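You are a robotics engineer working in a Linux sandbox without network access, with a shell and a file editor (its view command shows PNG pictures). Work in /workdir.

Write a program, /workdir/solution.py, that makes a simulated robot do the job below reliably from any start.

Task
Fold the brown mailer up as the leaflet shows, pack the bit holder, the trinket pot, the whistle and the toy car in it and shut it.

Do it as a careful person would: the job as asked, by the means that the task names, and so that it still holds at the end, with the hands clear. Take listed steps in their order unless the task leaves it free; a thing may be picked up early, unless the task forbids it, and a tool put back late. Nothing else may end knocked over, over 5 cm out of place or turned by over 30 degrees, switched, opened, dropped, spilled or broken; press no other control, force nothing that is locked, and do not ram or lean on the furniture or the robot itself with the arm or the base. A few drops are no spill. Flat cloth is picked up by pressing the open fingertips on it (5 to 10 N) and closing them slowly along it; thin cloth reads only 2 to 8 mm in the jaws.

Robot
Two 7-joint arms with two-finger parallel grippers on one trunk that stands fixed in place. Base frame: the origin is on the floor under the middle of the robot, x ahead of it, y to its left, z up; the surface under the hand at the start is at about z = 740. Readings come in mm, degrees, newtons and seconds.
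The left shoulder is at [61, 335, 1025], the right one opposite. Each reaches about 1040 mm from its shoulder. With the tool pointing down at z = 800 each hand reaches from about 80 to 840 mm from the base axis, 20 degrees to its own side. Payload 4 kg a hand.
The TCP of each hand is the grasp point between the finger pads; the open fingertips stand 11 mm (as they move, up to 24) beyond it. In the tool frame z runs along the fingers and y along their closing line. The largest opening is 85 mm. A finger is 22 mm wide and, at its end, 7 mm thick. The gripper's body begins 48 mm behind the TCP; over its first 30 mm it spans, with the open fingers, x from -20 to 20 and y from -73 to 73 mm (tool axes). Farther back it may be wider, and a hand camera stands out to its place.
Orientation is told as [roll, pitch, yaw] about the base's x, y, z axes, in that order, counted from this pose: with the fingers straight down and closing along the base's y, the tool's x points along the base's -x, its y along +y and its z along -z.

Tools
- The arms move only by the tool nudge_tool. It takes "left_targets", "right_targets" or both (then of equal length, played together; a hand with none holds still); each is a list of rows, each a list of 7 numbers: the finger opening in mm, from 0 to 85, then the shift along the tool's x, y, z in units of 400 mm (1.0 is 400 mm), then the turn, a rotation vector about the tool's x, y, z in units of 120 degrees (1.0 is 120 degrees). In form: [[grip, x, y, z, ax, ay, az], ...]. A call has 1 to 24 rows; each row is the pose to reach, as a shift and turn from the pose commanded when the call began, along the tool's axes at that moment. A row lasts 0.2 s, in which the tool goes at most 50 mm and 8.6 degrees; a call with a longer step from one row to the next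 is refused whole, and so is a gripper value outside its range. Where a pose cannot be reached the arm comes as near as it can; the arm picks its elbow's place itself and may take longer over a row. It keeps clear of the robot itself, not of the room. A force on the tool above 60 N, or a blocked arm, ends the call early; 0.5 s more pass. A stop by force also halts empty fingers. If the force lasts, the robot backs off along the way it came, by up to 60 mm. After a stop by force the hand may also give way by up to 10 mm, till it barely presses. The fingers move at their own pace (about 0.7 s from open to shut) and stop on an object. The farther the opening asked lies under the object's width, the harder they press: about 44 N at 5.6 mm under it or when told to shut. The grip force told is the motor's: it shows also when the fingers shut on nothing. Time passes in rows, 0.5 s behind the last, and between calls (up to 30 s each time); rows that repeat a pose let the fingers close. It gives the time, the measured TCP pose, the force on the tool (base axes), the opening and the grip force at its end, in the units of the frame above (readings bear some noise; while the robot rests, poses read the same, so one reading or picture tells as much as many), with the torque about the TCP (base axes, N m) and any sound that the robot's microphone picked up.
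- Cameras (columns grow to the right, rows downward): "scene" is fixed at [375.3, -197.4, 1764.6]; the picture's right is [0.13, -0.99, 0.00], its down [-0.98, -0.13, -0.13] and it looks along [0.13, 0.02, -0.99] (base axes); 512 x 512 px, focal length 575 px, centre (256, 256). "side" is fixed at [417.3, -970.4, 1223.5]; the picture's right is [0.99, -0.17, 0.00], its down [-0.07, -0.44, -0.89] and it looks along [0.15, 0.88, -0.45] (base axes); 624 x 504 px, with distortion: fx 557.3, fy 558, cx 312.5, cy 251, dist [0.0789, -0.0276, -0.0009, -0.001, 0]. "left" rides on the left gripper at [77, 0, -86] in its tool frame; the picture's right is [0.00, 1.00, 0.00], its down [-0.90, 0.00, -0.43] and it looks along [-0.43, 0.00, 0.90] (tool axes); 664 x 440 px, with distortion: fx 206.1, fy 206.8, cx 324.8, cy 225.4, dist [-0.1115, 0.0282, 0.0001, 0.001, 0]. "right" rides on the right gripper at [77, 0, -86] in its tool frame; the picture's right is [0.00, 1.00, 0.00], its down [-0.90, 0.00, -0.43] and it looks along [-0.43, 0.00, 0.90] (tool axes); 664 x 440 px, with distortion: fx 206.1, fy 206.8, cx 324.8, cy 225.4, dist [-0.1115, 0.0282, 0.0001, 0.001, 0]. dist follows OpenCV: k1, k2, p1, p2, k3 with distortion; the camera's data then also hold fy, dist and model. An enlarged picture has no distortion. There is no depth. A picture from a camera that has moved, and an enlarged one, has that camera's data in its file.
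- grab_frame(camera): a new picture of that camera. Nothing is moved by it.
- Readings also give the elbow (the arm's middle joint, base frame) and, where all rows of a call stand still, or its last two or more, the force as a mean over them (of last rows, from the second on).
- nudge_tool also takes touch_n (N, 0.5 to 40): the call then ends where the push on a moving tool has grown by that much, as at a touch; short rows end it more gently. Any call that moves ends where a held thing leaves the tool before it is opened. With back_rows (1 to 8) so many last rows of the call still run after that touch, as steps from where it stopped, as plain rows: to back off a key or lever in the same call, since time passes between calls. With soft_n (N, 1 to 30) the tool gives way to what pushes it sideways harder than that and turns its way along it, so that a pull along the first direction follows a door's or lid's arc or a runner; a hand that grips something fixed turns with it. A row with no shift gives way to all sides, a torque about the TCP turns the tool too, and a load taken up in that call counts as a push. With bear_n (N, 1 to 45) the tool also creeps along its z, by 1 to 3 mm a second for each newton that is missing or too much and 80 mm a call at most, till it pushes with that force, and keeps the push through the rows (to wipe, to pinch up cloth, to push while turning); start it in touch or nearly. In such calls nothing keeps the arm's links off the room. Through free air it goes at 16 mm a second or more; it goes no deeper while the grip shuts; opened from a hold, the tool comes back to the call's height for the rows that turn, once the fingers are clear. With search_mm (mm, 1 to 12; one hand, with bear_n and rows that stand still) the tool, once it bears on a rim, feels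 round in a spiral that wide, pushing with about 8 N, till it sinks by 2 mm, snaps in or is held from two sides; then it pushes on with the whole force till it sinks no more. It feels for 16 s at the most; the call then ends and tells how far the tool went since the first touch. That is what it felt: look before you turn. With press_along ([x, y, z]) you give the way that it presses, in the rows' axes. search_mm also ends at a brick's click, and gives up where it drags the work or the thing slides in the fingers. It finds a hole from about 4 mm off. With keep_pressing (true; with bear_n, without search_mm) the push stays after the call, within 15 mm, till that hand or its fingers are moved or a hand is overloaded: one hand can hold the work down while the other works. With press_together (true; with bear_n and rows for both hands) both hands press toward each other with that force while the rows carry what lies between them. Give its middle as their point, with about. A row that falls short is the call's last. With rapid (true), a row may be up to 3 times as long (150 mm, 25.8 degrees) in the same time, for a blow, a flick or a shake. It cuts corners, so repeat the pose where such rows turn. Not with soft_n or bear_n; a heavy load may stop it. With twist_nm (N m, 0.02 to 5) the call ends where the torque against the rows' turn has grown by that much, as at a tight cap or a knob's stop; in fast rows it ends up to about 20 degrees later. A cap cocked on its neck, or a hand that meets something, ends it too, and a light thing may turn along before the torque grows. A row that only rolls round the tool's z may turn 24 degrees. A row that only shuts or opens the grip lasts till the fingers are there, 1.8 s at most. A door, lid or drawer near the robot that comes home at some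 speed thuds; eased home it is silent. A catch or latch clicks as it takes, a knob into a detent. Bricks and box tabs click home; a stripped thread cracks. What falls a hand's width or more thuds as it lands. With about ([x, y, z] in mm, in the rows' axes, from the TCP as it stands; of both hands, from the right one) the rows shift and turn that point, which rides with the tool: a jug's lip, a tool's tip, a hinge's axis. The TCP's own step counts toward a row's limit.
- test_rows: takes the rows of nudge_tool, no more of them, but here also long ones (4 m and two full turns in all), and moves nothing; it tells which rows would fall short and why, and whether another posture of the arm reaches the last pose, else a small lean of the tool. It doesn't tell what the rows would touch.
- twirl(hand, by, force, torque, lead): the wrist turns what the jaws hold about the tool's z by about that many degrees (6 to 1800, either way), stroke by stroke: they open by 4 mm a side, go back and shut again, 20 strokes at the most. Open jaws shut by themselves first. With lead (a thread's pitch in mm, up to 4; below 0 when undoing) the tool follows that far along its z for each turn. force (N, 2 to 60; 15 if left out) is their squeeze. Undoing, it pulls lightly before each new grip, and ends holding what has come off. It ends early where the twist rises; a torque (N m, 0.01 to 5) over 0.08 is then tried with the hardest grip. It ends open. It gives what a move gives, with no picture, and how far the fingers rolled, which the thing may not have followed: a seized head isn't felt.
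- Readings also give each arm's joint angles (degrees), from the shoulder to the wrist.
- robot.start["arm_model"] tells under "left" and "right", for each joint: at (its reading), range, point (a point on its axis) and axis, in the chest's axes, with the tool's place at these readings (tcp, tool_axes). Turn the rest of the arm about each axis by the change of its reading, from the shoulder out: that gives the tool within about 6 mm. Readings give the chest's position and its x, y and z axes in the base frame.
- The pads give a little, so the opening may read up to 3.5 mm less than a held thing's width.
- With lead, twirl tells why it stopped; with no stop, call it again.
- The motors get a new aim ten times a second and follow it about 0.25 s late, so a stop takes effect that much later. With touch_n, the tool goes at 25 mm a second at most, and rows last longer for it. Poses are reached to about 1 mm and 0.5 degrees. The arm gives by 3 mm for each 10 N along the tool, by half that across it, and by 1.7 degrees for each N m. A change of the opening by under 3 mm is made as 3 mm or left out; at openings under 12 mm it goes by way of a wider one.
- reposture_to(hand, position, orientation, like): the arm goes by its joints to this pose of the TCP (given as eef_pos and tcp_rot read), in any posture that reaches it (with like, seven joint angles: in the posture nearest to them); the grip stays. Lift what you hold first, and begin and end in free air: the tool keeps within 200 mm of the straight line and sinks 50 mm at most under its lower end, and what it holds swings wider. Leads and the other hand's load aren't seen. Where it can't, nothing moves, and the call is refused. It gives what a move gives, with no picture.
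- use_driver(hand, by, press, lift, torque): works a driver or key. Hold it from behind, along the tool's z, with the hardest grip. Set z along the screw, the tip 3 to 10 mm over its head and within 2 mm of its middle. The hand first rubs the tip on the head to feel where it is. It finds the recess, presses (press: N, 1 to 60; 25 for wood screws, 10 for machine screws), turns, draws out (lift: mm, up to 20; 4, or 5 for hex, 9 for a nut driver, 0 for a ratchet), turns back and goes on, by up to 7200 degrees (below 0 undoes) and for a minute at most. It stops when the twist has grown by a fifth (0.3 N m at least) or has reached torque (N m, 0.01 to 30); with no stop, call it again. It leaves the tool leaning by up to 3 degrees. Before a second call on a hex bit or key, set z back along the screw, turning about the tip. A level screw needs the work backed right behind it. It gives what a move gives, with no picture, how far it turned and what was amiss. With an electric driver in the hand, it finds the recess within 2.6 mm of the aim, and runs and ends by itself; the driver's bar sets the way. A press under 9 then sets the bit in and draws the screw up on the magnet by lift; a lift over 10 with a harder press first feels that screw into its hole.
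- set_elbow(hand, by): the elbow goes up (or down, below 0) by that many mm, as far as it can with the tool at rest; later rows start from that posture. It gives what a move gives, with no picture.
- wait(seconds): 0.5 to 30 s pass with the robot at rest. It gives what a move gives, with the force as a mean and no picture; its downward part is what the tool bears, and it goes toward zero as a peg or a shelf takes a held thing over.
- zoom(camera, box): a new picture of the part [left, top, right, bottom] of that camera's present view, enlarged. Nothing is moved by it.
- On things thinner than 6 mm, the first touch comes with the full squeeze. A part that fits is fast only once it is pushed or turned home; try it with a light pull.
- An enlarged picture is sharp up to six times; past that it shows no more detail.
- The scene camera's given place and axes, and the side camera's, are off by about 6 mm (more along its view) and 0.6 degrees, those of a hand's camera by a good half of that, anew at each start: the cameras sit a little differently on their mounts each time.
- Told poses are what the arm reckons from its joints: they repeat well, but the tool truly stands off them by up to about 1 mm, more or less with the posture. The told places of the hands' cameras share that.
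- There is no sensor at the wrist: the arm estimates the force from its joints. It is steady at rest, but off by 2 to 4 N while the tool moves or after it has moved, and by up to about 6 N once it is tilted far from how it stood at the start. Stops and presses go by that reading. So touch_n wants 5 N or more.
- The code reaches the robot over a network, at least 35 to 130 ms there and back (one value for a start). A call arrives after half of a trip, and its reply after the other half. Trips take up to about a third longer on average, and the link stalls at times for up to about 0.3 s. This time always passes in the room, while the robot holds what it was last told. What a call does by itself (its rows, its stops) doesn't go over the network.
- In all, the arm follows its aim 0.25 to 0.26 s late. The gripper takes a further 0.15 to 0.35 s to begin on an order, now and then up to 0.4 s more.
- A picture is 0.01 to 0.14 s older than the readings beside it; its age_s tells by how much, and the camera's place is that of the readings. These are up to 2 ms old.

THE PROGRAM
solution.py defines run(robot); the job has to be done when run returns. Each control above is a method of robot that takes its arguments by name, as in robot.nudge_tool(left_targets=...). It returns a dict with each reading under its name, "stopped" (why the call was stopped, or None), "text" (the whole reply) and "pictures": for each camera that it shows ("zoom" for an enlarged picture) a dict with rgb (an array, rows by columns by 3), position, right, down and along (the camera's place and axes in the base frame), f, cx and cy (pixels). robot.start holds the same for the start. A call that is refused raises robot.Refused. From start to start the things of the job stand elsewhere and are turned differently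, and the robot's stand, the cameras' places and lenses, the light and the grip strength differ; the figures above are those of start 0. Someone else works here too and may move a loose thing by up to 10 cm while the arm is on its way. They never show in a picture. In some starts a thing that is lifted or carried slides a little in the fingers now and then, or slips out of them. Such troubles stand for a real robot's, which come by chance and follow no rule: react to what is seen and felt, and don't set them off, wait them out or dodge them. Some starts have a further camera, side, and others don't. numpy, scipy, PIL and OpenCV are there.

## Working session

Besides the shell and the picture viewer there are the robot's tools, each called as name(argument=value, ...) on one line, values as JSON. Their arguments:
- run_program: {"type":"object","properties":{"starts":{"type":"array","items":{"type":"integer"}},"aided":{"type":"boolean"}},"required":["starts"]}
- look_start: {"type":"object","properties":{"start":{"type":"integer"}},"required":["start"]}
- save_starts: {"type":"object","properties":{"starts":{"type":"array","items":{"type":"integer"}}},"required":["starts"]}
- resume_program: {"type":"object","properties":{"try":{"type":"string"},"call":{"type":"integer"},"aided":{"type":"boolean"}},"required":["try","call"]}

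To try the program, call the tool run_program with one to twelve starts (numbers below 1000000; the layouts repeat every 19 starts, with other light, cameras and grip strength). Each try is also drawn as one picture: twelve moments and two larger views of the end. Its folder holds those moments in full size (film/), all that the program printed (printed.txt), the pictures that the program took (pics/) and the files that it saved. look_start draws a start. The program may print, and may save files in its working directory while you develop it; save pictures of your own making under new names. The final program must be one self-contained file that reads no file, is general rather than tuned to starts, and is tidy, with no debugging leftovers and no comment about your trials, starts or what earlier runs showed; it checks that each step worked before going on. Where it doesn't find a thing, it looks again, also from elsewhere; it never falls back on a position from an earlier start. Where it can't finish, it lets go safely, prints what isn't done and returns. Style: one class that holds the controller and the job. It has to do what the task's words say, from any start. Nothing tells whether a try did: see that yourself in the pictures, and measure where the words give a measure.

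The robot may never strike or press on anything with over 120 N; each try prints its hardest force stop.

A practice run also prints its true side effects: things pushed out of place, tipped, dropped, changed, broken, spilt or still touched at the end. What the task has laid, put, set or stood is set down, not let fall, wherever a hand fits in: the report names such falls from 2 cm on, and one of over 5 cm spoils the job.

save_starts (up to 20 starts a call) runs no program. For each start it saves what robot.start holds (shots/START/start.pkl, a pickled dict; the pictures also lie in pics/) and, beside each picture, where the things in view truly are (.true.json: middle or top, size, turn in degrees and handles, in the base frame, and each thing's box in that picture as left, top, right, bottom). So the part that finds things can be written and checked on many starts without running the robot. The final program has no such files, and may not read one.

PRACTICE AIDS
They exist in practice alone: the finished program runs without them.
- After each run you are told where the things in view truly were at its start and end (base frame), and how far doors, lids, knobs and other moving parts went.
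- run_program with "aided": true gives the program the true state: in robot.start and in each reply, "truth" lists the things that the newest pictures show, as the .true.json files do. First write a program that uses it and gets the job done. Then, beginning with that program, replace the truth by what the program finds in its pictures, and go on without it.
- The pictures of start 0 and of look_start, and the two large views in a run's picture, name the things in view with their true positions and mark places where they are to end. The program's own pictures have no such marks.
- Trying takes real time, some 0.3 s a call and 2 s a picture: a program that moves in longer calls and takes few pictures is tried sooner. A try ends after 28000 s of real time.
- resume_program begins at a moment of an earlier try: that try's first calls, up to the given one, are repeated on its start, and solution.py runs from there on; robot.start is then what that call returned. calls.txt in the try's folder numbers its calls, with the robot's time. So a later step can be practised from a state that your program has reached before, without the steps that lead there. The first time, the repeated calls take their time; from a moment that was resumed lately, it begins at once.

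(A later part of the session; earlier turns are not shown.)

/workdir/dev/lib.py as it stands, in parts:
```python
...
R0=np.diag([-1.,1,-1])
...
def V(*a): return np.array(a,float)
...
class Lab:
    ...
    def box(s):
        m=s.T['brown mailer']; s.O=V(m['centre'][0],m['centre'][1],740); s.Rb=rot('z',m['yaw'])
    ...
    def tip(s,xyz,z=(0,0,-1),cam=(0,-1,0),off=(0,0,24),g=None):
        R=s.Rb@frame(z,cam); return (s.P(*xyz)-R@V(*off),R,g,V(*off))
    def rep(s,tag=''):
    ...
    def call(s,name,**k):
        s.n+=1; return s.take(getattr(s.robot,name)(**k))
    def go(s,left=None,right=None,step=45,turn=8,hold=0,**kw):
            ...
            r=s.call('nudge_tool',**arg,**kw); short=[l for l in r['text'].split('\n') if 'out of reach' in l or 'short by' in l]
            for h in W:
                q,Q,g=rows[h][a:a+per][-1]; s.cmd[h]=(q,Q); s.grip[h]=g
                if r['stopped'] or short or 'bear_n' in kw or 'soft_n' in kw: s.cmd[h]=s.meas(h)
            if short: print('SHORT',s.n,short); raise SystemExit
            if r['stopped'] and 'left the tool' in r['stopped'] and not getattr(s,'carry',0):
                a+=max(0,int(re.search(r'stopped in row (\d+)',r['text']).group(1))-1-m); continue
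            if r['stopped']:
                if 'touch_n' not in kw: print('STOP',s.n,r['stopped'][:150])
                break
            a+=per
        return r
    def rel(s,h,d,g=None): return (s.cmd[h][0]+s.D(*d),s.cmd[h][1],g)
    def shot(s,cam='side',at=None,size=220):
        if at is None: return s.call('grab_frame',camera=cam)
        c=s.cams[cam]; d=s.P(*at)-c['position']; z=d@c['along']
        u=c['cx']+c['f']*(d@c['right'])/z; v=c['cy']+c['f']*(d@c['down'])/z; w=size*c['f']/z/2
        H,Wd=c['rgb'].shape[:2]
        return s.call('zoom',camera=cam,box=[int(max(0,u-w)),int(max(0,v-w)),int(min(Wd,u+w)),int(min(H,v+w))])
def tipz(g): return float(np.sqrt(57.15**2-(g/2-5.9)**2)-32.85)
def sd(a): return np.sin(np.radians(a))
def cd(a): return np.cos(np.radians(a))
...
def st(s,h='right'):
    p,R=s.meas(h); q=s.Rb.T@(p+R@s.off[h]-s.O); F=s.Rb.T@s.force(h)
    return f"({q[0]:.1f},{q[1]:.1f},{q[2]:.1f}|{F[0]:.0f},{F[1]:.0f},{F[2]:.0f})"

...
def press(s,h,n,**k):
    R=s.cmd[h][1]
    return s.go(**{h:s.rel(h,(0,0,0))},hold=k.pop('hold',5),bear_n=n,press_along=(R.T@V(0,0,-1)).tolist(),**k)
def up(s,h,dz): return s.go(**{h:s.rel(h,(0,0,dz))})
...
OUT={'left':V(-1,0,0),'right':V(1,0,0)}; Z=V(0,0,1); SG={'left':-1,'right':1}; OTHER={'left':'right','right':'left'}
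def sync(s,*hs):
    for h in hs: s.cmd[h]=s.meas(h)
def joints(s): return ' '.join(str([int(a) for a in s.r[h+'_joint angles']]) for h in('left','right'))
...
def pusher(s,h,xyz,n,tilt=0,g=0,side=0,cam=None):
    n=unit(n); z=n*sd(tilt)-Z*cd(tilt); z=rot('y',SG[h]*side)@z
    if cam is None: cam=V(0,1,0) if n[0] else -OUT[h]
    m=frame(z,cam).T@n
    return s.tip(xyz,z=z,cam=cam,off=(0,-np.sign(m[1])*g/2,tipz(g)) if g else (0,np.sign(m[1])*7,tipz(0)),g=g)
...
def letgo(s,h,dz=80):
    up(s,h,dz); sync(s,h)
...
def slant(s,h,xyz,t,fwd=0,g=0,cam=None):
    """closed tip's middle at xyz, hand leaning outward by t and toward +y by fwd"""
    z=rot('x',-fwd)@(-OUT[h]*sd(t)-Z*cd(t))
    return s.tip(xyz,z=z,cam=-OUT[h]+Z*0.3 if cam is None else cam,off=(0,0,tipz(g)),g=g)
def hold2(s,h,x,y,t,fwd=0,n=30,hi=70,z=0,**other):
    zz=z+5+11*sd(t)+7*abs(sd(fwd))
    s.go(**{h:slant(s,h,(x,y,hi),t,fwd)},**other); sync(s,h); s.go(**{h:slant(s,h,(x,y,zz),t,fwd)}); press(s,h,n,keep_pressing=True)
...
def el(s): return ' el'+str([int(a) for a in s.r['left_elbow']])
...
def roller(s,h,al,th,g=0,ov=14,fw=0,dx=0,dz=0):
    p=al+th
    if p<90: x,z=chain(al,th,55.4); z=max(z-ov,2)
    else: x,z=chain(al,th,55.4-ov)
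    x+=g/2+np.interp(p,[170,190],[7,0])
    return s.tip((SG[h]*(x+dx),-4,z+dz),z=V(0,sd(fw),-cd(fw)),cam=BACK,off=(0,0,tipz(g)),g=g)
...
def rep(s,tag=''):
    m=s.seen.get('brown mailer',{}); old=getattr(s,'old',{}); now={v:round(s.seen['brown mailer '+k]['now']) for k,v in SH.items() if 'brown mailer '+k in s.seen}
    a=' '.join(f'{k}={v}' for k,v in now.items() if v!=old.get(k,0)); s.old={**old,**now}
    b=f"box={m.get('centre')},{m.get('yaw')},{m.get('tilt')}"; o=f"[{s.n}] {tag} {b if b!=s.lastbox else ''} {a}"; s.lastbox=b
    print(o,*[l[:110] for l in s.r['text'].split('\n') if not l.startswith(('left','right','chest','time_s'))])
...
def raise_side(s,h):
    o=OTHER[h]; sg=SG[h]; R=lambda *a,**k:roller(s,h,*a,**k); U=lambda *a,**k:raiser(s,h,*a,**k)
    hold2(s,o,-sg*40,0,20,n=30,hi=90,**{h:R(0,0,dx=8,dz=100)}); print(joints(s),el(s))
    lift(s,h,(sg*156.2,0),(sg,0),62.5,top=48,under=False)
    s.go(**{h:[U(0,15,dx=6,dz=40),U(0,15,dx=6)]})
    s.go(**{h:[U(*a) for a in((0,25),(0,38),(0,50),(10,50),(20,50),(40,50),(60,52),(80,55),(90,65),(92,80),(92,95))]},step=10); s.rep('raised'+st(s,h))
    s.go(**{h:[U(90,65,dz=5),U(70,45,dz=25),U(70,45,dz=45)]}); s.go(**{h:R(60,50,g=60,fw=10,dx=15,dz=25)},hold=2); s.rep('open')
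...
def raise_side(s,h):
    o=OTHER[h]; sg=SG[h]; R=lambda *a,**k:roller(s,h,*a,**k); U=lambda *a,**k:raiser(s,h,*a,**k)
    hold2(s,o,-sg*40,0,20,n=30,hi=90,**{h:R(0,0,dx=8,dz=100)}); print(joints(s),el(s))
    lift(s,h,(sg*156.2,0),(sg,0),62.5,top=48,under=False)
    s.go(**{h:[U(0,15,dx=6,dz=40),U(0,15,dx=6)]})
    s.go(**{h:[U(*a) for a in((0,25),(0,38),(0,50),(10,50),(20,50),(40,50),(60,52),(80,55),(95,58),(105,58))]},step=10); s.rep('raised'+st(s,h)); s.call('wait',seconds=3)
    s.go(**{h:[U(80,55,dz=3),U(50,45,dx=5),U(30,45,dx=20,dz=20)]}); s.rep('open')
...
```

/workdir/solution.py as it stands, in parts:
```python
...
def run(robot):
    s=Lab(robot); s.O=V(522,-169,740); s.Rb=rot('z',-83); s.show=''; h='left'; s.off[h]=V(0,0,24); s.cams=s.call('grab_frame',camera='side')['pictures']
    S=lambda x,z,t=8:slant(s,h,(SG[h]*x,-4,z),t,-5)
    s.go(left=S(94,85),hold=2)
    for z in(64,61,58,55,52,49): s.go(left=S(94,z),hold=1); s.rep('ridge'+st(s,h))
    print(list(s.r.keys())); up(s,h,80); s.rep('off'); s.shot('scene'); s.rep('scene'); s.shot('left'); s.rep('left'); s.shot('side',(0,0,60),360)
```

```bash
cd /workdir
cat >> dev/lib.py <<'EOF'
def earpress(s,h,**other):
    def E(th,dz):
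        y=61.4+53*cd(th)-33*sd(th); z=2.8+53*sd(th)+35*cd(th); g=min(85,2*y-7)
        return s.tip((SG[h]*104,0,z+dz),cam=-OUT[h],off=(0,0,tipz(g)),g=g)
    s.go(**{h:E(73,60)},**other); sync(s,h); s.go(**{h:E(73,5)})
    for th,dz in((73,-2),(79,-3),(85,-3),(91,-4)): s.go(**{h:E(th,dz)},hold=1); s.rep(f'earpress {th}'+st(s,h))
def ridge(s,h):
    S=lambda x,z,t:slant(s,h,(SG[h]*x,-4,z),t,-5)
    s.go(**{h:[S(195,130,20),S(195,80,40)]},hold=1); sync(s,h)
    s.go(**{h:[S(175,55,40),S(152,47,40),S(137,57,40),S(117,65,40),S(99,68,40),S(98,66,25),S(97,62,12),S(96,57,8),S(94,52,8),S(93,48,8)]},step=12,turn=5); s.rep('ridge'+st(s,h)); print(joints(s),el(s))
    s.call('wait',seconds=2); s.go(**{h:[S(95,62,8),S(102,70,8),S(130,75,8),S(170,80,8)]},step=15); s.rep('off')
def roll(s,h,fw=10):
    def S(x,z,g): return s.tip((SG[h]*(x+g/2),-4,z),z=V(0,sd(fw),-cd(fw)),cam=BACK,off=(0,0,tipz(g)),g=g)
    w=lambda:f' {s.r[h+"_width"]} {s.r[h+"_gripper_force"]}'+st(s,h)
    s.go(**{h:[S(165,80,76),S(150,77,76)]},hold=1)
    s.go(**{h:[S(x,z,76) for x,z in((124,77),(92,76),(70,70),(57,60),(54,49))]},step=12); s.rep('over'+w()); print(joints(s),el(s))
    s.go(**{h:[S(54.5,48,g) for g in(70,64,58,52,48)]+[S(x,z,102-x) for x,z in((57,42),(60,34),(65,23),(70,12))]},step=4,hold=1); s.rep('low'+w())
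    s.go(**{h:[S(x,10.5,100-x) for x in(73,76,79,82,85,88,91)]},step=1,hold=2); s.rep('pinch'+w())
    s.go(**{h:(*s.cmd[h],40)},hold=2); up(s,h,75); s.rep('rolled')
def lock(s,h,keep=False):
    S=lambda z:slant(s,h,(SG[h]*94,-4,z),8,-5)
    s.go(**{h:S(85)},hold=1); sync(s,h); s.go(**{h:S(64)}); press(s,h,25,keep_pressing=keep); s.rep('lock'+st(s,h))
    if not keep: letgo(s,h)
EOF
cat > dev/e11.py <<'EOF'
def run(robot):
    s=Lab(robot); s.shot('scene'); s.box(); s.cams=s.call('grab_frame',camera='side')['pictures']; s.show=''
    s.go(left=slant(s,'left',(-200,0,150),0,cam=V(1,0,0)))
    raise_side(s,'left'); letgo(s,'right',130); s.go(left=s.rel('left',(0,0,70)),right=slant(s,'right',(200,0,150),0)); s.shot('scene'); s.box()
    s.go(left=slant(s,'left',(-40,0,150),20))
    raise_side(s,'right'); letgo(s,'left',130); s.go(right=s.rel('right',(0,0,70)),left=slant(s,'left',(-195,0,150),10)); s.shot('scene'); s.box()
    earpress(s,'right'); ridge(s,'left'); roll(s,'left'); letgo(s,'right',70); s.go(right=slant(s,'right',(195,0,150),10)); s.shot('right'); s.box()
    lock(s,'left',True); s.box(); ridge(s,'right'); roll(s,'right'); lock(s,'right'); letgo(s,'left'); s.rep('free'); s.shot('side',(0,0,60),360)
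EOF
cat dev/lib.py dev/e11.py > solution.py
```

```text
(no output)
```

resume_program(try="032_start11", call=72, aided=true)

```text
start 11: the program ran to its end; ended at 411 s after 108 calls; force stops 0; side effects: none; picture: runs/053_start11/film.png
truly, at the start (base frame, mm): brown mailer middle [428.0, -128.0, 741.0], turned -88.0 degrees; bit holder middle [482.0, 169.0, 753.0], turned -90.0 degrees; brown mailer inside top [432.0, -128.0, 743.0], turned -88.0 degrees; trinket pot middle [580.0, 148.0, 753.0], turned -83.0 degrees; whistle middle [531.0, 188.0, 752.0], turned -98.0 degrees; toy car middle [641.0, 170.0, 754.0], turned -87.0 degrees; order tray middle [556.0, 170.0, 746.0], turned -93.0 degrees; brown mailer right back ear middle [522.0, -246.0, 741.0], turned to 0.0 degrees (shut 90.0, open 0.0); brown mailer right outer wall middle [433.0, -255.0, 741.0], turned to 0.0 degrees (shut 90.0, open 0.0); brown mailer right wall top middle [435.0, -287.0, 741.0], turned to 0.0 degrees (shut 90.0, open 0.0); brown mailer back wall middle [518.0, -124.0, 741.0], turned to -0.0 degrees (shut 90.0, open 0.0); brown mailer right inner wall middle [436.0, -319.0, 741.0], turned to 0.0 degrees (shut 90.0, open 0.0); brown mailer right lid wing middle [613.0, -228.0, 741.0], turned to 0.0 degrees (shut 90.0, open 0.0); brown mailer left inner wall middle [419.0, 64.0, 741.0], turned to 0.0 degrees (shut 90.0, open 0.0); brown mailer lid middle [607.0, -120.0, 741.0], turned to -0.0 degrees (shut 90.0, open 0.0); brown mailer right front ear middle [344.0, -254.0, 741.0], turned to 0.0 degrees (shut 90.0, open 0.0)
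truly, at the end (base frame, mm): brown mailer middle [517.0, -208.0, 741.0], turned -80.0 degrees; bit holder middle [482.0, 169.0, 753.0], turned -90.0 degrees; brown mailer inside top [521.0, -208.0, 743.0], turned -80.0 degrees; trinket pot middle [580.0, 148.0, 753.0], turned -83.0 degrees; whistle middle [531.0, 188.0, 752.0], turned -98.0 degrees; toy car middle [641.0, 170.0, 754.0], turned -87.0 degrees; brown mailer left inner wall middle [496.0, -86.0, 815.0], turned to 69.1 degrees (shut 90.0, open 0.0); brown mailer left wall top middle [494.0, -72.0, 788.0], turned to 4.9 degrees (shut 90.0, open 0.0); brown mailer right front ear middle [491.0, -323.0, 774.0], turned to 59.9 degrees (shut 90.0, open 0.0); brown mailer left lid wing middle [604.0, -84.0, 851.0], turned to 0.2 degrees (shut 90.0, open 0.0); brown mailer right back ear middle [580.0, -308.0, 774.0], turned to 58.9 degrees (shut 90.0, open 0.0); brown mailer right lid wing middle [640.0, -297.0, 851.0], turned to 1.2 degrees (shut 90.0, open 0.0); brown mailer left back ear middle [542.0, -100.0, 775.0], turned to 74.5 degrees (shut 90.0, open 0.0); brown mailer left front ear middle [459.0, -115.0, 774.0], turned to 76.3 degrees (shut 90.0, open 0.0); brown mailer left outer wall middle [497.0, -93.0, 764.0], turned to 49.4 degrees (shut 90.0, open 0.0); brown mailer right outer wall middle [538.0, -334.0, 742.0], turned to 0.0 degrees (shut 90.0, open 0.0)
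truly, parts that move: brown mailer right back ear turns from 90 (shut) to 0 (open) degrees: 0 at the start, 0 to 75.9 on the way, 58.9 at the end; brown mailer right outer wall turns from 90 (shut) to 0 (open) degrees: 0 at the start, 0 to 0.7 on the way, 0 at the end; brown mailer right wall top turns from 90 (shut) to 0 (open) degrees: 0 at the start, -0.3 to 14.7 on the way, 0.3 at the end; brown mailer back wall turns from 90 (shut) to 0 (open) degrees: -0 at the start, -0 to 85 on the way, 76.4 at the end; brown mailer right inner wall turns from 90 (shut) to 0 (open) degrees: 0 at the start, 0 to 36.4 on the way, 12.5 at the end; brown mailer right lid wing turns from 90 (shut) to 0 (open) degrees: 0 at the start, 0 to 1.2 on the way, 1.2 at the end; brown mailer left inner wall turns from 90 (shut) to 0 (open) degrees: 0 at the start, 0 to 116.3 on the way, 69.1 at the end; brown mailer lid turns from 90 (shut) to 0 (open) degrees: -0 at the start, -14.3 to -0 on the way, -14.3 at the end
omething, up to 54 N hardest press of base, trunk or arm so far: 51 N stops so far: 2 stopped in row 3 (left hand): the arm was blocked (upper arm on something outside); the commanded pose is now 
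[-7, 47, -39, 112, -37, 8, 104] [-10, 41, -25, 97, 23, 46, 70]  el[361, 378, 1314]
[44] off box=[524.0, -182.0, 741.0],-83.0,0 RBe=76 LFe=79 RFe=78 Lo=47 Lt=5 hardest press of base, trunk or arm so far: 51 N stops so far: 2
[46] over 80.0 1.9(-90.4,-3.2,52.2|-1,3,6) box=[523.0, -184.0, 741.0],-83.0,0 LBe=89 RBe=74 LFe=89 RFe=79 Lo=89 Lt=16 Li=70 hardest press of base, trunk or arm so far: 51 N stops so far: 2
[69, 55, 44, 78, -35, 53, -28] [-10, 41, -25, 97, 23, 46, 70]  el[191, 7, 1259]
[80] low 47.7 3.3(-82.3,-4.5,20.2|-1,-4,14) box=[516.0, -182.0, 741.0],-84.0,0 LBe=88 RBe=71 LFe=88 RFe=75 Lo=81 Lt=11 Li=107 hardest press of base, trunk or arm so far: 51 N stops so far: 2
[81] pinch 50.9 3.5(-91.8,-3.5,15.3|5,-0,8) box=[515.0, -174.0, 744.0],-85.0,1 RBe=52 RFe=71 Lo=84 Li=116 hardest press of base, trunk or arm so far: 51 N stops so far: 2
[85] rolled box=[519.0, -193.0, 741.0],-84.0,0 LBe=76 RBe=59 LFe=78 RFe=70 Lo=56 Lt=6 Li=84 Ro=1 hardest press of base, trunk or arm so far: 51 N stops so far: 2
[91] lock(-85.5,-3.7,66.1|-0,-5,24) box=[516.0, -208.0, 741.0],-80.0,0 B=70 F=74 LBe=85 LFe=77 lid=-14 Lt=9 Li=101 hardest press of base, trunk or arm so far: 51 N stops so far: 2
[94] ridge(93.4,-4.1,46.7|2,1,1)  LBe=87 LFe=78 Li=102 Ro=0 hardest press of base, trunk or arm so far: 51 N stops so far: 2
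[47, 46, 7, 78, -11, 44, 47] [-19, 40, -25, 103, 13, 36, 88]  el[272, 109, 1314]
[96] off  LBe=88 hardest press of base, trunk or arm so far: 51 N stops so far: 2
[98] over 76.2 0.1(91.7,-4.9,47.8|1,2,0)  LBe=89 Li=103 hardest press of base, trunk or arm so far: 51 N stops so far: 2
[47, 46, 7, 79, -11, 44, 47] [5, 34, 2, 112, -6, 23, 12]  el[271, 109, 1313]
[99] low 32.0 0.0(86.7,-4.3,10.5|1,2,2)  F=77 LBe=90 LFe=79 RFe=64 hardest press of base, trunk or arm so far: 51 N stops so far: 2
[100] pinch 9.6 0.1(96.0,-4.0,9.7|1,2,1)  RFe=63 Lo=55 Li=104 hardest press of base, trunk or arm so far: 51 N stops so far: 2
[102] rolled  LBe=92 LFe=80 RFe=60 Lo=56 hardest press of base, trunk or arm so far: 51 N stops so far: 2
[105] lock(93.6,-3.4,31.4|1,-0,1) box=[517.0, -208.0, 741.0],-80.0,0 Lo=55 Li=105 hardest press of base, trunk or arm so far: 51 N stops so far: 2
[107] free  LBe=74 LFe=76 Lo=49 Lt=5 Li=69 hardest press of base, trunk or arm so far: 51 N stops so far: 2
```

```bash
cd /workdir; head -22 runs/053_start11/printed.txt | cut -c1-330
```

```text
[56, 42, 42, 90, -31, 60, -12] [-18, 50, -30, 98, 4, 36, 90]  el[222, 95, 1335]
[9]  edge(-216.7,0.8,-0.2|-12,-1,2) lifted(-196.8,0.7,43.2|-10,-2,6) box=[522.0, -170.0, 741.0],-83.0,0 B=72 F=74 LBe=71 RBe=74 RFe=75 Lt=12 Li=37
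[13] raised(-53.7,-4.9,77.3|-2,-2,2)  B=68 F=72 LBe=89 LFe=89 Lo=89 Lt=15 Li=64
[15] open  LFe=76 Lo=47 Lt=5 Li=34
[37, 53, 0, 80, -24, 34, 63] [-8, 35, 0, 92, 0, 52, 15]  el[331, 129, 1275]
[25]  edge(218.0,0.9,0.8|12,2,2) lifted(197.1,0.9,44.8|5,1,7) box=[523.0, -171.0, 741.0],-83.0,0 LBe=71 Rt=15 Ri=36
[29] raised(53.7,-4.1,76.4|1,1,2)  
[31] open  Rt=0 Ri=12
[37] earpress 73(104.1,-0.6,62.2|-2,2,4) box=[522.0, -171.0, 741.0],-83.0,0 Rw=1
[38] earpress 79(104.0,-0.5,60.0|0,2,6)  B=74 F=78
[39] earpress 85(104.7,-0.7,57.4|1,3,6)  B=79 F=83 RBe=72 RFe=74 Lt=4
[40] earpress 91(104.5,-0.2,54.1|2,0,10)  B=85 F=90 RBe=73
STOP 41 stopped in row 6 (left hand): the arm was blocked (upper arm on something outside); the commanded pose is now the measured one
STOP 42 stopped in row 3 (left hand): the arm was blocked (upper arm on something outside); the commanded pose is now the measured one
[42] ridge(-167.3,-7.9,72.5|-3,-0,0) box=[523.0, -170.0, 742.0],-83.0,0 RBe=74 LFe=77 RFe=72 Lo=39 the left upper arm leant on something, up to 54 N hardest press of base, trunk or arm so far: 51 N stops so far: 2 stopped in row 3 (left hand): the arm was blocked (upper arm on something outside); the commanded pose is now 
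[-7, 47, -39, 112, -37, 8, 104] [-10, 41, -25, 97, 23, 46, 70]  el[361, 378, 1314]
[44] off box=[524.0, -182.0, 741.0],-83.0,0 RBe=76 LFe=79 RFe=78 Lo=47 Lt=5 hardest press of base, trunk or arm so far: 51 N stops so far: 2
[46] over 80.0 1.9(-90.4,-3.2,52.2|-1,3,6) box=[523.0, -184.0, 741.0],-83.0,0 LBe=89 RBe=74 LFe=89 RFe=79 Lo=89 Lt=16 Li=70 hardest press of base, trunk or arm so far: 51 N stops so far: 2
[69, 55, 44, 78, -35, 53, -28] [-10, 41, -25, 97, 23, 46, 70]  el[191, 7, 1259]
[80] low 47.7 3.3(-82.3,-4.5,20.2|-1,-4,14) box=[516.0, -182.0, 741.0],-84.0,0 LBe=88 RBe=71 LFe=88 RFe=75 Lo=81 Lt=11 Li=107 hardest press of base, trunk or arm so far: 51 N stops so far: 2
[81] pinch 50.9 3.5(-91.8,-3.5,15.3|5,-0,8) box=[515.0, -174.0, 744.0],-85.0,1 RBe=52 RFe=71 Lo=84 Li=116 hardest press of base, trunk or arm so far: 51 N stops so far: 2
[85] rolled box=[519.0, -193.0, 741.0],-84.0,0 LBe=76 RBe=59 LFe=78 RFe=70 Lo=56 Lt=6 Li=84 Ro=1 hardest press of base, trunk or arm so far: 51 N stops so far: 2
```

```bash
cd /workdir; cat >> dev/lib.py <<'EOF'
def repose(s,h,pose,j7):
    p,R=pose[:2]; e=Rot.from_matrix(R@R0).as_euler('xyz',degrees=True); t=s.r['time_s']
    like=[58,44,42,92,-35,50,j7] if h=='left' else [-5,38,-20,100,10,50,j7]
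    s.call('reposture_to',hand=h,position=list(map(float,p)),orientation=e.tolist(),like=like); sync(s,h); s.off[h]=pose[3]; print('repose',joints(s),el(s),round(s.r['time_s']-t,1))
def raise_side(s,h):
    o=OTHER[h]; sg=SG[h]; U=lambda x,z:slant(s,h,(sg*x,-4,z),25,0,cam=BACK)
    hold2(s,o,-sg*40,0,20,n=30,hi=110,**{h:roller(s,h,0,0,dx=8,dz=100)}); print(joints(s),el(s))
    T=lambda x,z:pusher(s,h,(sg*x,0,z),(-sg,0,0),-2)
    s.go(**{h:[T(225,70),T(225,8)]}); sync(s,h); s.go(**{h:[T(225,-2.5),T(209.5,-2),T(209.5,-1),T(209.5,0)]},step=5); log='edge'+st(s,h)
    s.go(**{h:[T(156.2+r*cd(a),(r+2)*sd(a)) for a,r in((8,53.5),(16,53.5),(24,53.5),(32,53.5),(40,53.5),(48,53),(56,53),(64,53),(72,53))]}); s.rep(log+' lifted'+st(s,h))
    s.go(**{h:[T(190,52),T(215,48),U(235,35),U(230,10)]}); s.rep('free')
    s.go(**{h:[U(*a) for a in((216,12),(208,22),(198,34),(186,48))]},step=10); s.rep('under'+st(s,h))
    s.go(**{h:[U(*a) for a in((160,68),(133,82),(104,86),(80,84),(56,76))]},step=12); s.rep('raised'+st(s,h)); s.call('wait',seconds=3)
    s.go(**{h:[U(*a) for a in((90,92),(130,92),(175,85),(195,110))]}); s.rep('open')
EOF
cat > dev/e11.py <<'EOF'
def run(robot):
    s=Lab(robot); s.shot('scene'); s.box(); s.cams=s.call('grab_frame',camera='side')['pictures']; s.show=''
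    repose(s,'left',slant(s,'left',(-200,0,150),0,cam=BACK),0)
    raise_side(s,'left'); letgo(s,'right',130); s.go(left=s.rel('left',(0,0,70)),right=slant(s,'right',(200,0,150),0)); s.shot('scene'); s.box()
    repose(s,'left',slant(s,'left',(-40,0,150),20),70)
    raise_side(s,'right'); letgo(s,'left',130); s.go(right=s.rel('right',(0,0,70))); repose(s,'left',slant(s,'left',(-195,0,130),30),70); s.shot('scene'); s.box()
    earpress(s,'right'); ridge(s,'left'); roll(s,'left'); letgo(s,'right',70); s.go(right=slant(s,'right',(195,0,150),10)); s.shot('right'); s.box()
    lock(s,'left',True); s.box(); ridge(s,'right'); roll(s,'right'); lock(s,'right'); letgo(s,'left'); s.rep('free'); s.shot('side',(0,0,60),360)
EOF
sed -i "s/if 'touch_n' not in kw: print('STOP',s.n,r\['stopped'\]\[:150\])/if 'touch_n' not in kw: print('STOP',s.n,r['stopped'][:150],joints(s),el(s)); raise SystemExit/" dev/lib.py
cat dev/lib.py dev/e11.py > solution.py
```

```text
(no output)
```

resume_program(try="032_start11", call=72, aided=true)

```text
start 11: the program ran to its end; ended at 337 s after 73 calls; force stops 0; side effects: none; picture: runs/054_start11/film.png
truly, at the start (base frame, mm): brown mailer middle [428.0, -128.0, 741.0], turned -88.0 degrees; bit holder middle [482.0, 169.0, 753.0], turned -90.0 degrees; brown mailer inside top [432.0, -128.0, 743.0], turned -88.0 degrees; trinket pot middle [580.0, 148.0, 753.0], turned -83.0 degrees; whistle middle [531.0, 188.0, 752.0], turned -98.0 degrees; toy car middle [641.0, 170.0, 754.0], turned -87.0 degrees; order tray middle [556.0, 170.0, 746.0], turned -93.0 degrees; brown mailer right back ear middle [522.0, -246.0, 741.0], turned to 0.0 degrees (shut 90.0, open 0.0); brown mailer right outer wall middle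 [433.0, -255.0, 741.0], turned to 0.0 degrees (shut 90.0, open 0.0); brown mailer right wall top middle [435.0, -287.0, 741.0], turned to 0.0 degrees (shut 90.0, open 0.0); brown mailer back wall middle [518.0, -124.0, 741.0], turned to -0.0 degrees (shut 90.0, open 0.0); brown mailer right inner wall middle [436.0, -319.0, 741.0], turned to 0.0 degrees (shut 90.0, open 0.0); brown mailer right lid wing middle [613.0, -228.0, 741.0], turned to 0.0 degrees (shut 90.0, open 0.0); brown mailer left inner wall middle [419.0, 64.0, 741.0], turned to 0.0 degrees (shut 90.0, open 0.0); brown mailer lid middle [607.0, -120.0, 741.0], turned to -0.0 degrees (shut 90.0, open 0.0); brown mailer right front ear middle [344.0, -254.0, 741.0], turned to 0.0 degrees (shut 90.0, open 0.0)
truly, at the end (base frame, mm): brown mailer middle [523.0, -171.0, 741.0], turned -84.0 degrees; bit holder middle [482.0, 169.0, 753.0], turned -90.0 degrees; brown mailer inside top [527.0, -170.0, 743.0], turned -84.0 degrees; trinket pot middle [580.0, 148.0, 753.0], turned -83.0 degrees; whistle middle [531.0, 188.0, 752.0], turned -98.0 degrees; toy car middle [641.0, 170.0, 754.0], turned -87.0 degrees; brown mailer left wall top middle [513.0, -76.0, 801.0], turned to 69.8 degrees (shut 90.0, open 0.0); brown mailer right lid wing middle [625.0, -268.0, 856.0], turned to 1.1 degrees (shut 90.0, open 0.0); brown mailer left lid wing middle [601.0, -53.0, 856.0], turned to 0.3 degrees (shut 90.0, open 0.0); brown mailer right front ear middle [496.0, -276.0, 772.0], turned to 75.0 degrees (shut 90.0, open 0.0); brown mailer right back ear middle [574.0, -269.0, 772.0], turned to 71.4 degrees (shut 90.0, open 0.0); brown mailer left inner wall middle [513.0, -80.0, 773.0], turned to 107.2 degrees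 (shut 90.0, open 0.0); brown mailer left outer wall middle [513.0, -73.0, 771.0], turned to 89.7 degrees (shut 90.0, open 0.0); brown mailer left front ear middle [476.0, -80.0, 772.0], turned to 89.5 degrees (shut 90.0, open 0.0); brown mailer left back ear middle [550.0, -72.0, 772.0], turned to 89.5 degrees (shut 90.0, open 0.0); brown mailer right inner wall middle [543.0, -349.0, 778.0], turned to 38.4 degrees (shut 90.0, open 0.0)
truly, parts that move: brown mailer right back ear turns from 90 (shut) to 0 (open) degrees: 0 at the start, 0 to 74.9 on the way, 71.4 at the end; brown mailer right outer wall turns from 90 (shut) to 0 (open) degrees: 0 at the start, 0 to 12.9 on the way, 12.9 at the end; brown mailer right wall top turns from 90 (shut) to 0 (open) degrees: 0 at the start, -0.8 to 11.3 on the way, -0.8 at the end; brown mailer back wall turns from 90 (shut) to 0 (open) degrees: -0 at the start, -0 to 86.4 on the way, 83.3 at the end; brown mailer right inner wall turns from 90 (shut) to 0 (open) degrees: 0 at the start, 0 to 68.7 on the way, 38.4 at the end; brown mailer right lid wing turns from 90 (shut) to 0 (open) degrees: 0 at the start, 0 to 1.1 on the way, 1.1 at the end; brown mailer left inner wall turns from 90 (shut) to 0 (open) degrees: 0 at the start, 0 to 108.7 on the way, 107.2 at the end; brown mailer lid turns from 90 (shut) to 0 (open) degrees: -0 at the start, -14.4 to -0 on the way, -14.4 at the end
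repose [58, 41, 44, 81, -29, 69, -18] [-23, 42, -36, 95, -1, 49, 93]  el[211, 93, 1338] 9.3
[57, 42, 43, 90, -31, 60, -12] [-17, 50, -29, 98, 5, 36, 90]  el[219, 91, 1333]
[9] edge(-216.9,0.5,-0.1|-12,-1,3) lifted(-174.7,0.2,55.4|-5,-2,6) box=[522.0, -170.0, 741.0],-83.0,0 B=72 F=74 LBe=71 RBe=74 LFe=76 RFe=75 Lt=10 Li=66
[10] free  Lt=1 Li=30
[11] under(-186.8,-4.1,47.3|-2,-1,-1)  Lo=12 Lt=8 Li=50
[12] raised(-56.7,-4.3,76.0|-5,-1,2)  B=68 F=72 LBe=102 LFe=105 Lo=95 Lt=13 Li=60
[14] open  Lo=51 Lt=2 Li=31
repose [51, 42, 24, 74, -38, 57, 68] [-20, 34, -25, 88, 15, 60, 88]  el[245, 109, 1332] 5.1
[48, 54, 18, 81, -47, 40, 79] [-8, 35, 0, 92, 0, 52, 15]  el[292, 79, 1270]
[24] edge(217.6,0.4,0.5|11,1,1) lifted(173.3,0.0,52.9|1,2,3) box=[523.0, -171.0, 741.0],-83.0,0 LBe=71 LFe=76 Rt=11 Ri=69
[25] free  Rt=1 Ri=32
[26] under(189.3,-0.7,51.4|3,3,7)  Rt=6 Ri=62
[27] raised(55.0,-4.3,75.8|-1,0,4)  Ro=13
[29] open  Rt=-1 Ri=38
repose [26, 31, 12, 104, -52, 44, 104] [-28, 37, -15, 80, -14, 73, 27]  el[260, 234, 1381] 2.5
[36] earpress 73(104.4,-0.1,62.0|0,-0,2) box=[522.0, -170.0, 741.0],-83.0,0 Rw=1
[37] earpress 79(104.3,0.5,59.9|1,0,3)  B=72 F=74
[38] earpress 85(104.6,-0.0,57.5|1,1,3)  B=78 F=80
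[39] earpress 91(104.4,-0.0,54.2|1,2,6)  B=85 F=86
[42] ridge(-90.2,-3.3,61.4|-6,-4,18) box=[523.0, -172.0, 741.0],-83.0,0 LBe=90 RBe=75 LFe=90 RFe=76 Lo=90 Lt=80 Li=32
[56, 47, 27, 82, -31, 47, 63] [-9, 41, -25, 97, 23, 45, 69]  el[236, 73, 1307]
[44] off  LFe=84 Lo=50 Lt=44 Li=31
[46] over 76.5 0.1(-91.8,-3.7,49.5|-2,1,1)  LFe=90 Lo=90 Lt=67 Li=45
[72, 58, 53, 78, -45, 57, -22] [-9, 41, -25, 97, 23, 45, 69]  el[174, -14, 1237]
[47] low 32.3 0.9(-85.7,-4.2,12.1|1,-0,2)  LBe=89 LFe=89 Lo=89 Lt=95 Li=63
[48] pinch 11.2 5.7(-95.0,-4.1,11.9|2,0,1) box=[523.0, -169.0, 741.0],-83.0,0 LBe=90 RBe=72 LFe=90 RFe=72 Lo=90 Lt=70 Li=109
[50] rolled box=[523.0, -169.0, 742.0],-83.0,0 RBe=71 Li=108
[56] lock(-92.2,-3.7,62.4|-8,-6,26) box=[523.0, -170.0, 741.0],-84.0,0 B=83 F=83 LBe=91 LFe=91 Lt=69 Li=109
[59] ridge(92.3,-4.2,47.1|-0,2,1)  Li=108
[56, 47, 27, 82, -31, 47, 64] [-13, 39, -23, 104, 11, 34, 81]  el[237, 74, 1308]
[61] off  
[63] over 76.5 0.0(91.1,-5.0,48.5|1,1,1)  
[56, 47, 27, 82, -31, 47, 64] [13, 35, 7, 110, -9, 24, 6]  el[237, 74, 1308]
[64] low 32.3 0.1(86.1,-4.5,11.5|-0,0,2)  RFe=84
[65] pinch 9.6 0.1(95.4,-4.8,9.2|-1,3,3)  RFe=87
[67] rolled  RFe=75
[70] lock(93.3,-3.8,29.1|0,2,1)  Lt=70
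[72] free box=[523.0, -171.0, 741.0],-84.0,0 LBe=90 LFe=90 Li=107
```

```bash
cd /workdir; ls; wc dev/*.py
```

```text
dev
pics
runs
shots
solution.py
start0
   17    37   947 dev/e1.py
    8    27   663 dev/e10.py
    8    35   846 dev/e11.py
    6    25   482 dev/e12.py
   26    62  1325 dev/e2.py
   22    76  1268 dev/e3.py
   24    66  1287 dev/e4.py
   19    49  1003 dev/e5.py
   14    33   886 dev/e6.py
   16    50  1051 dev/e7.py
   14    47  1325 dev/e8.py
    6    21   467 dev/e9.py
   46   164  2650 dev/fake.py
   27    73  1585 dev/fk.py
  411  1510 29478 dev/lib.py
   13    59   884 dev/mont.py
   16    41   953 dev/top.py
  693  2375 47100 total
```

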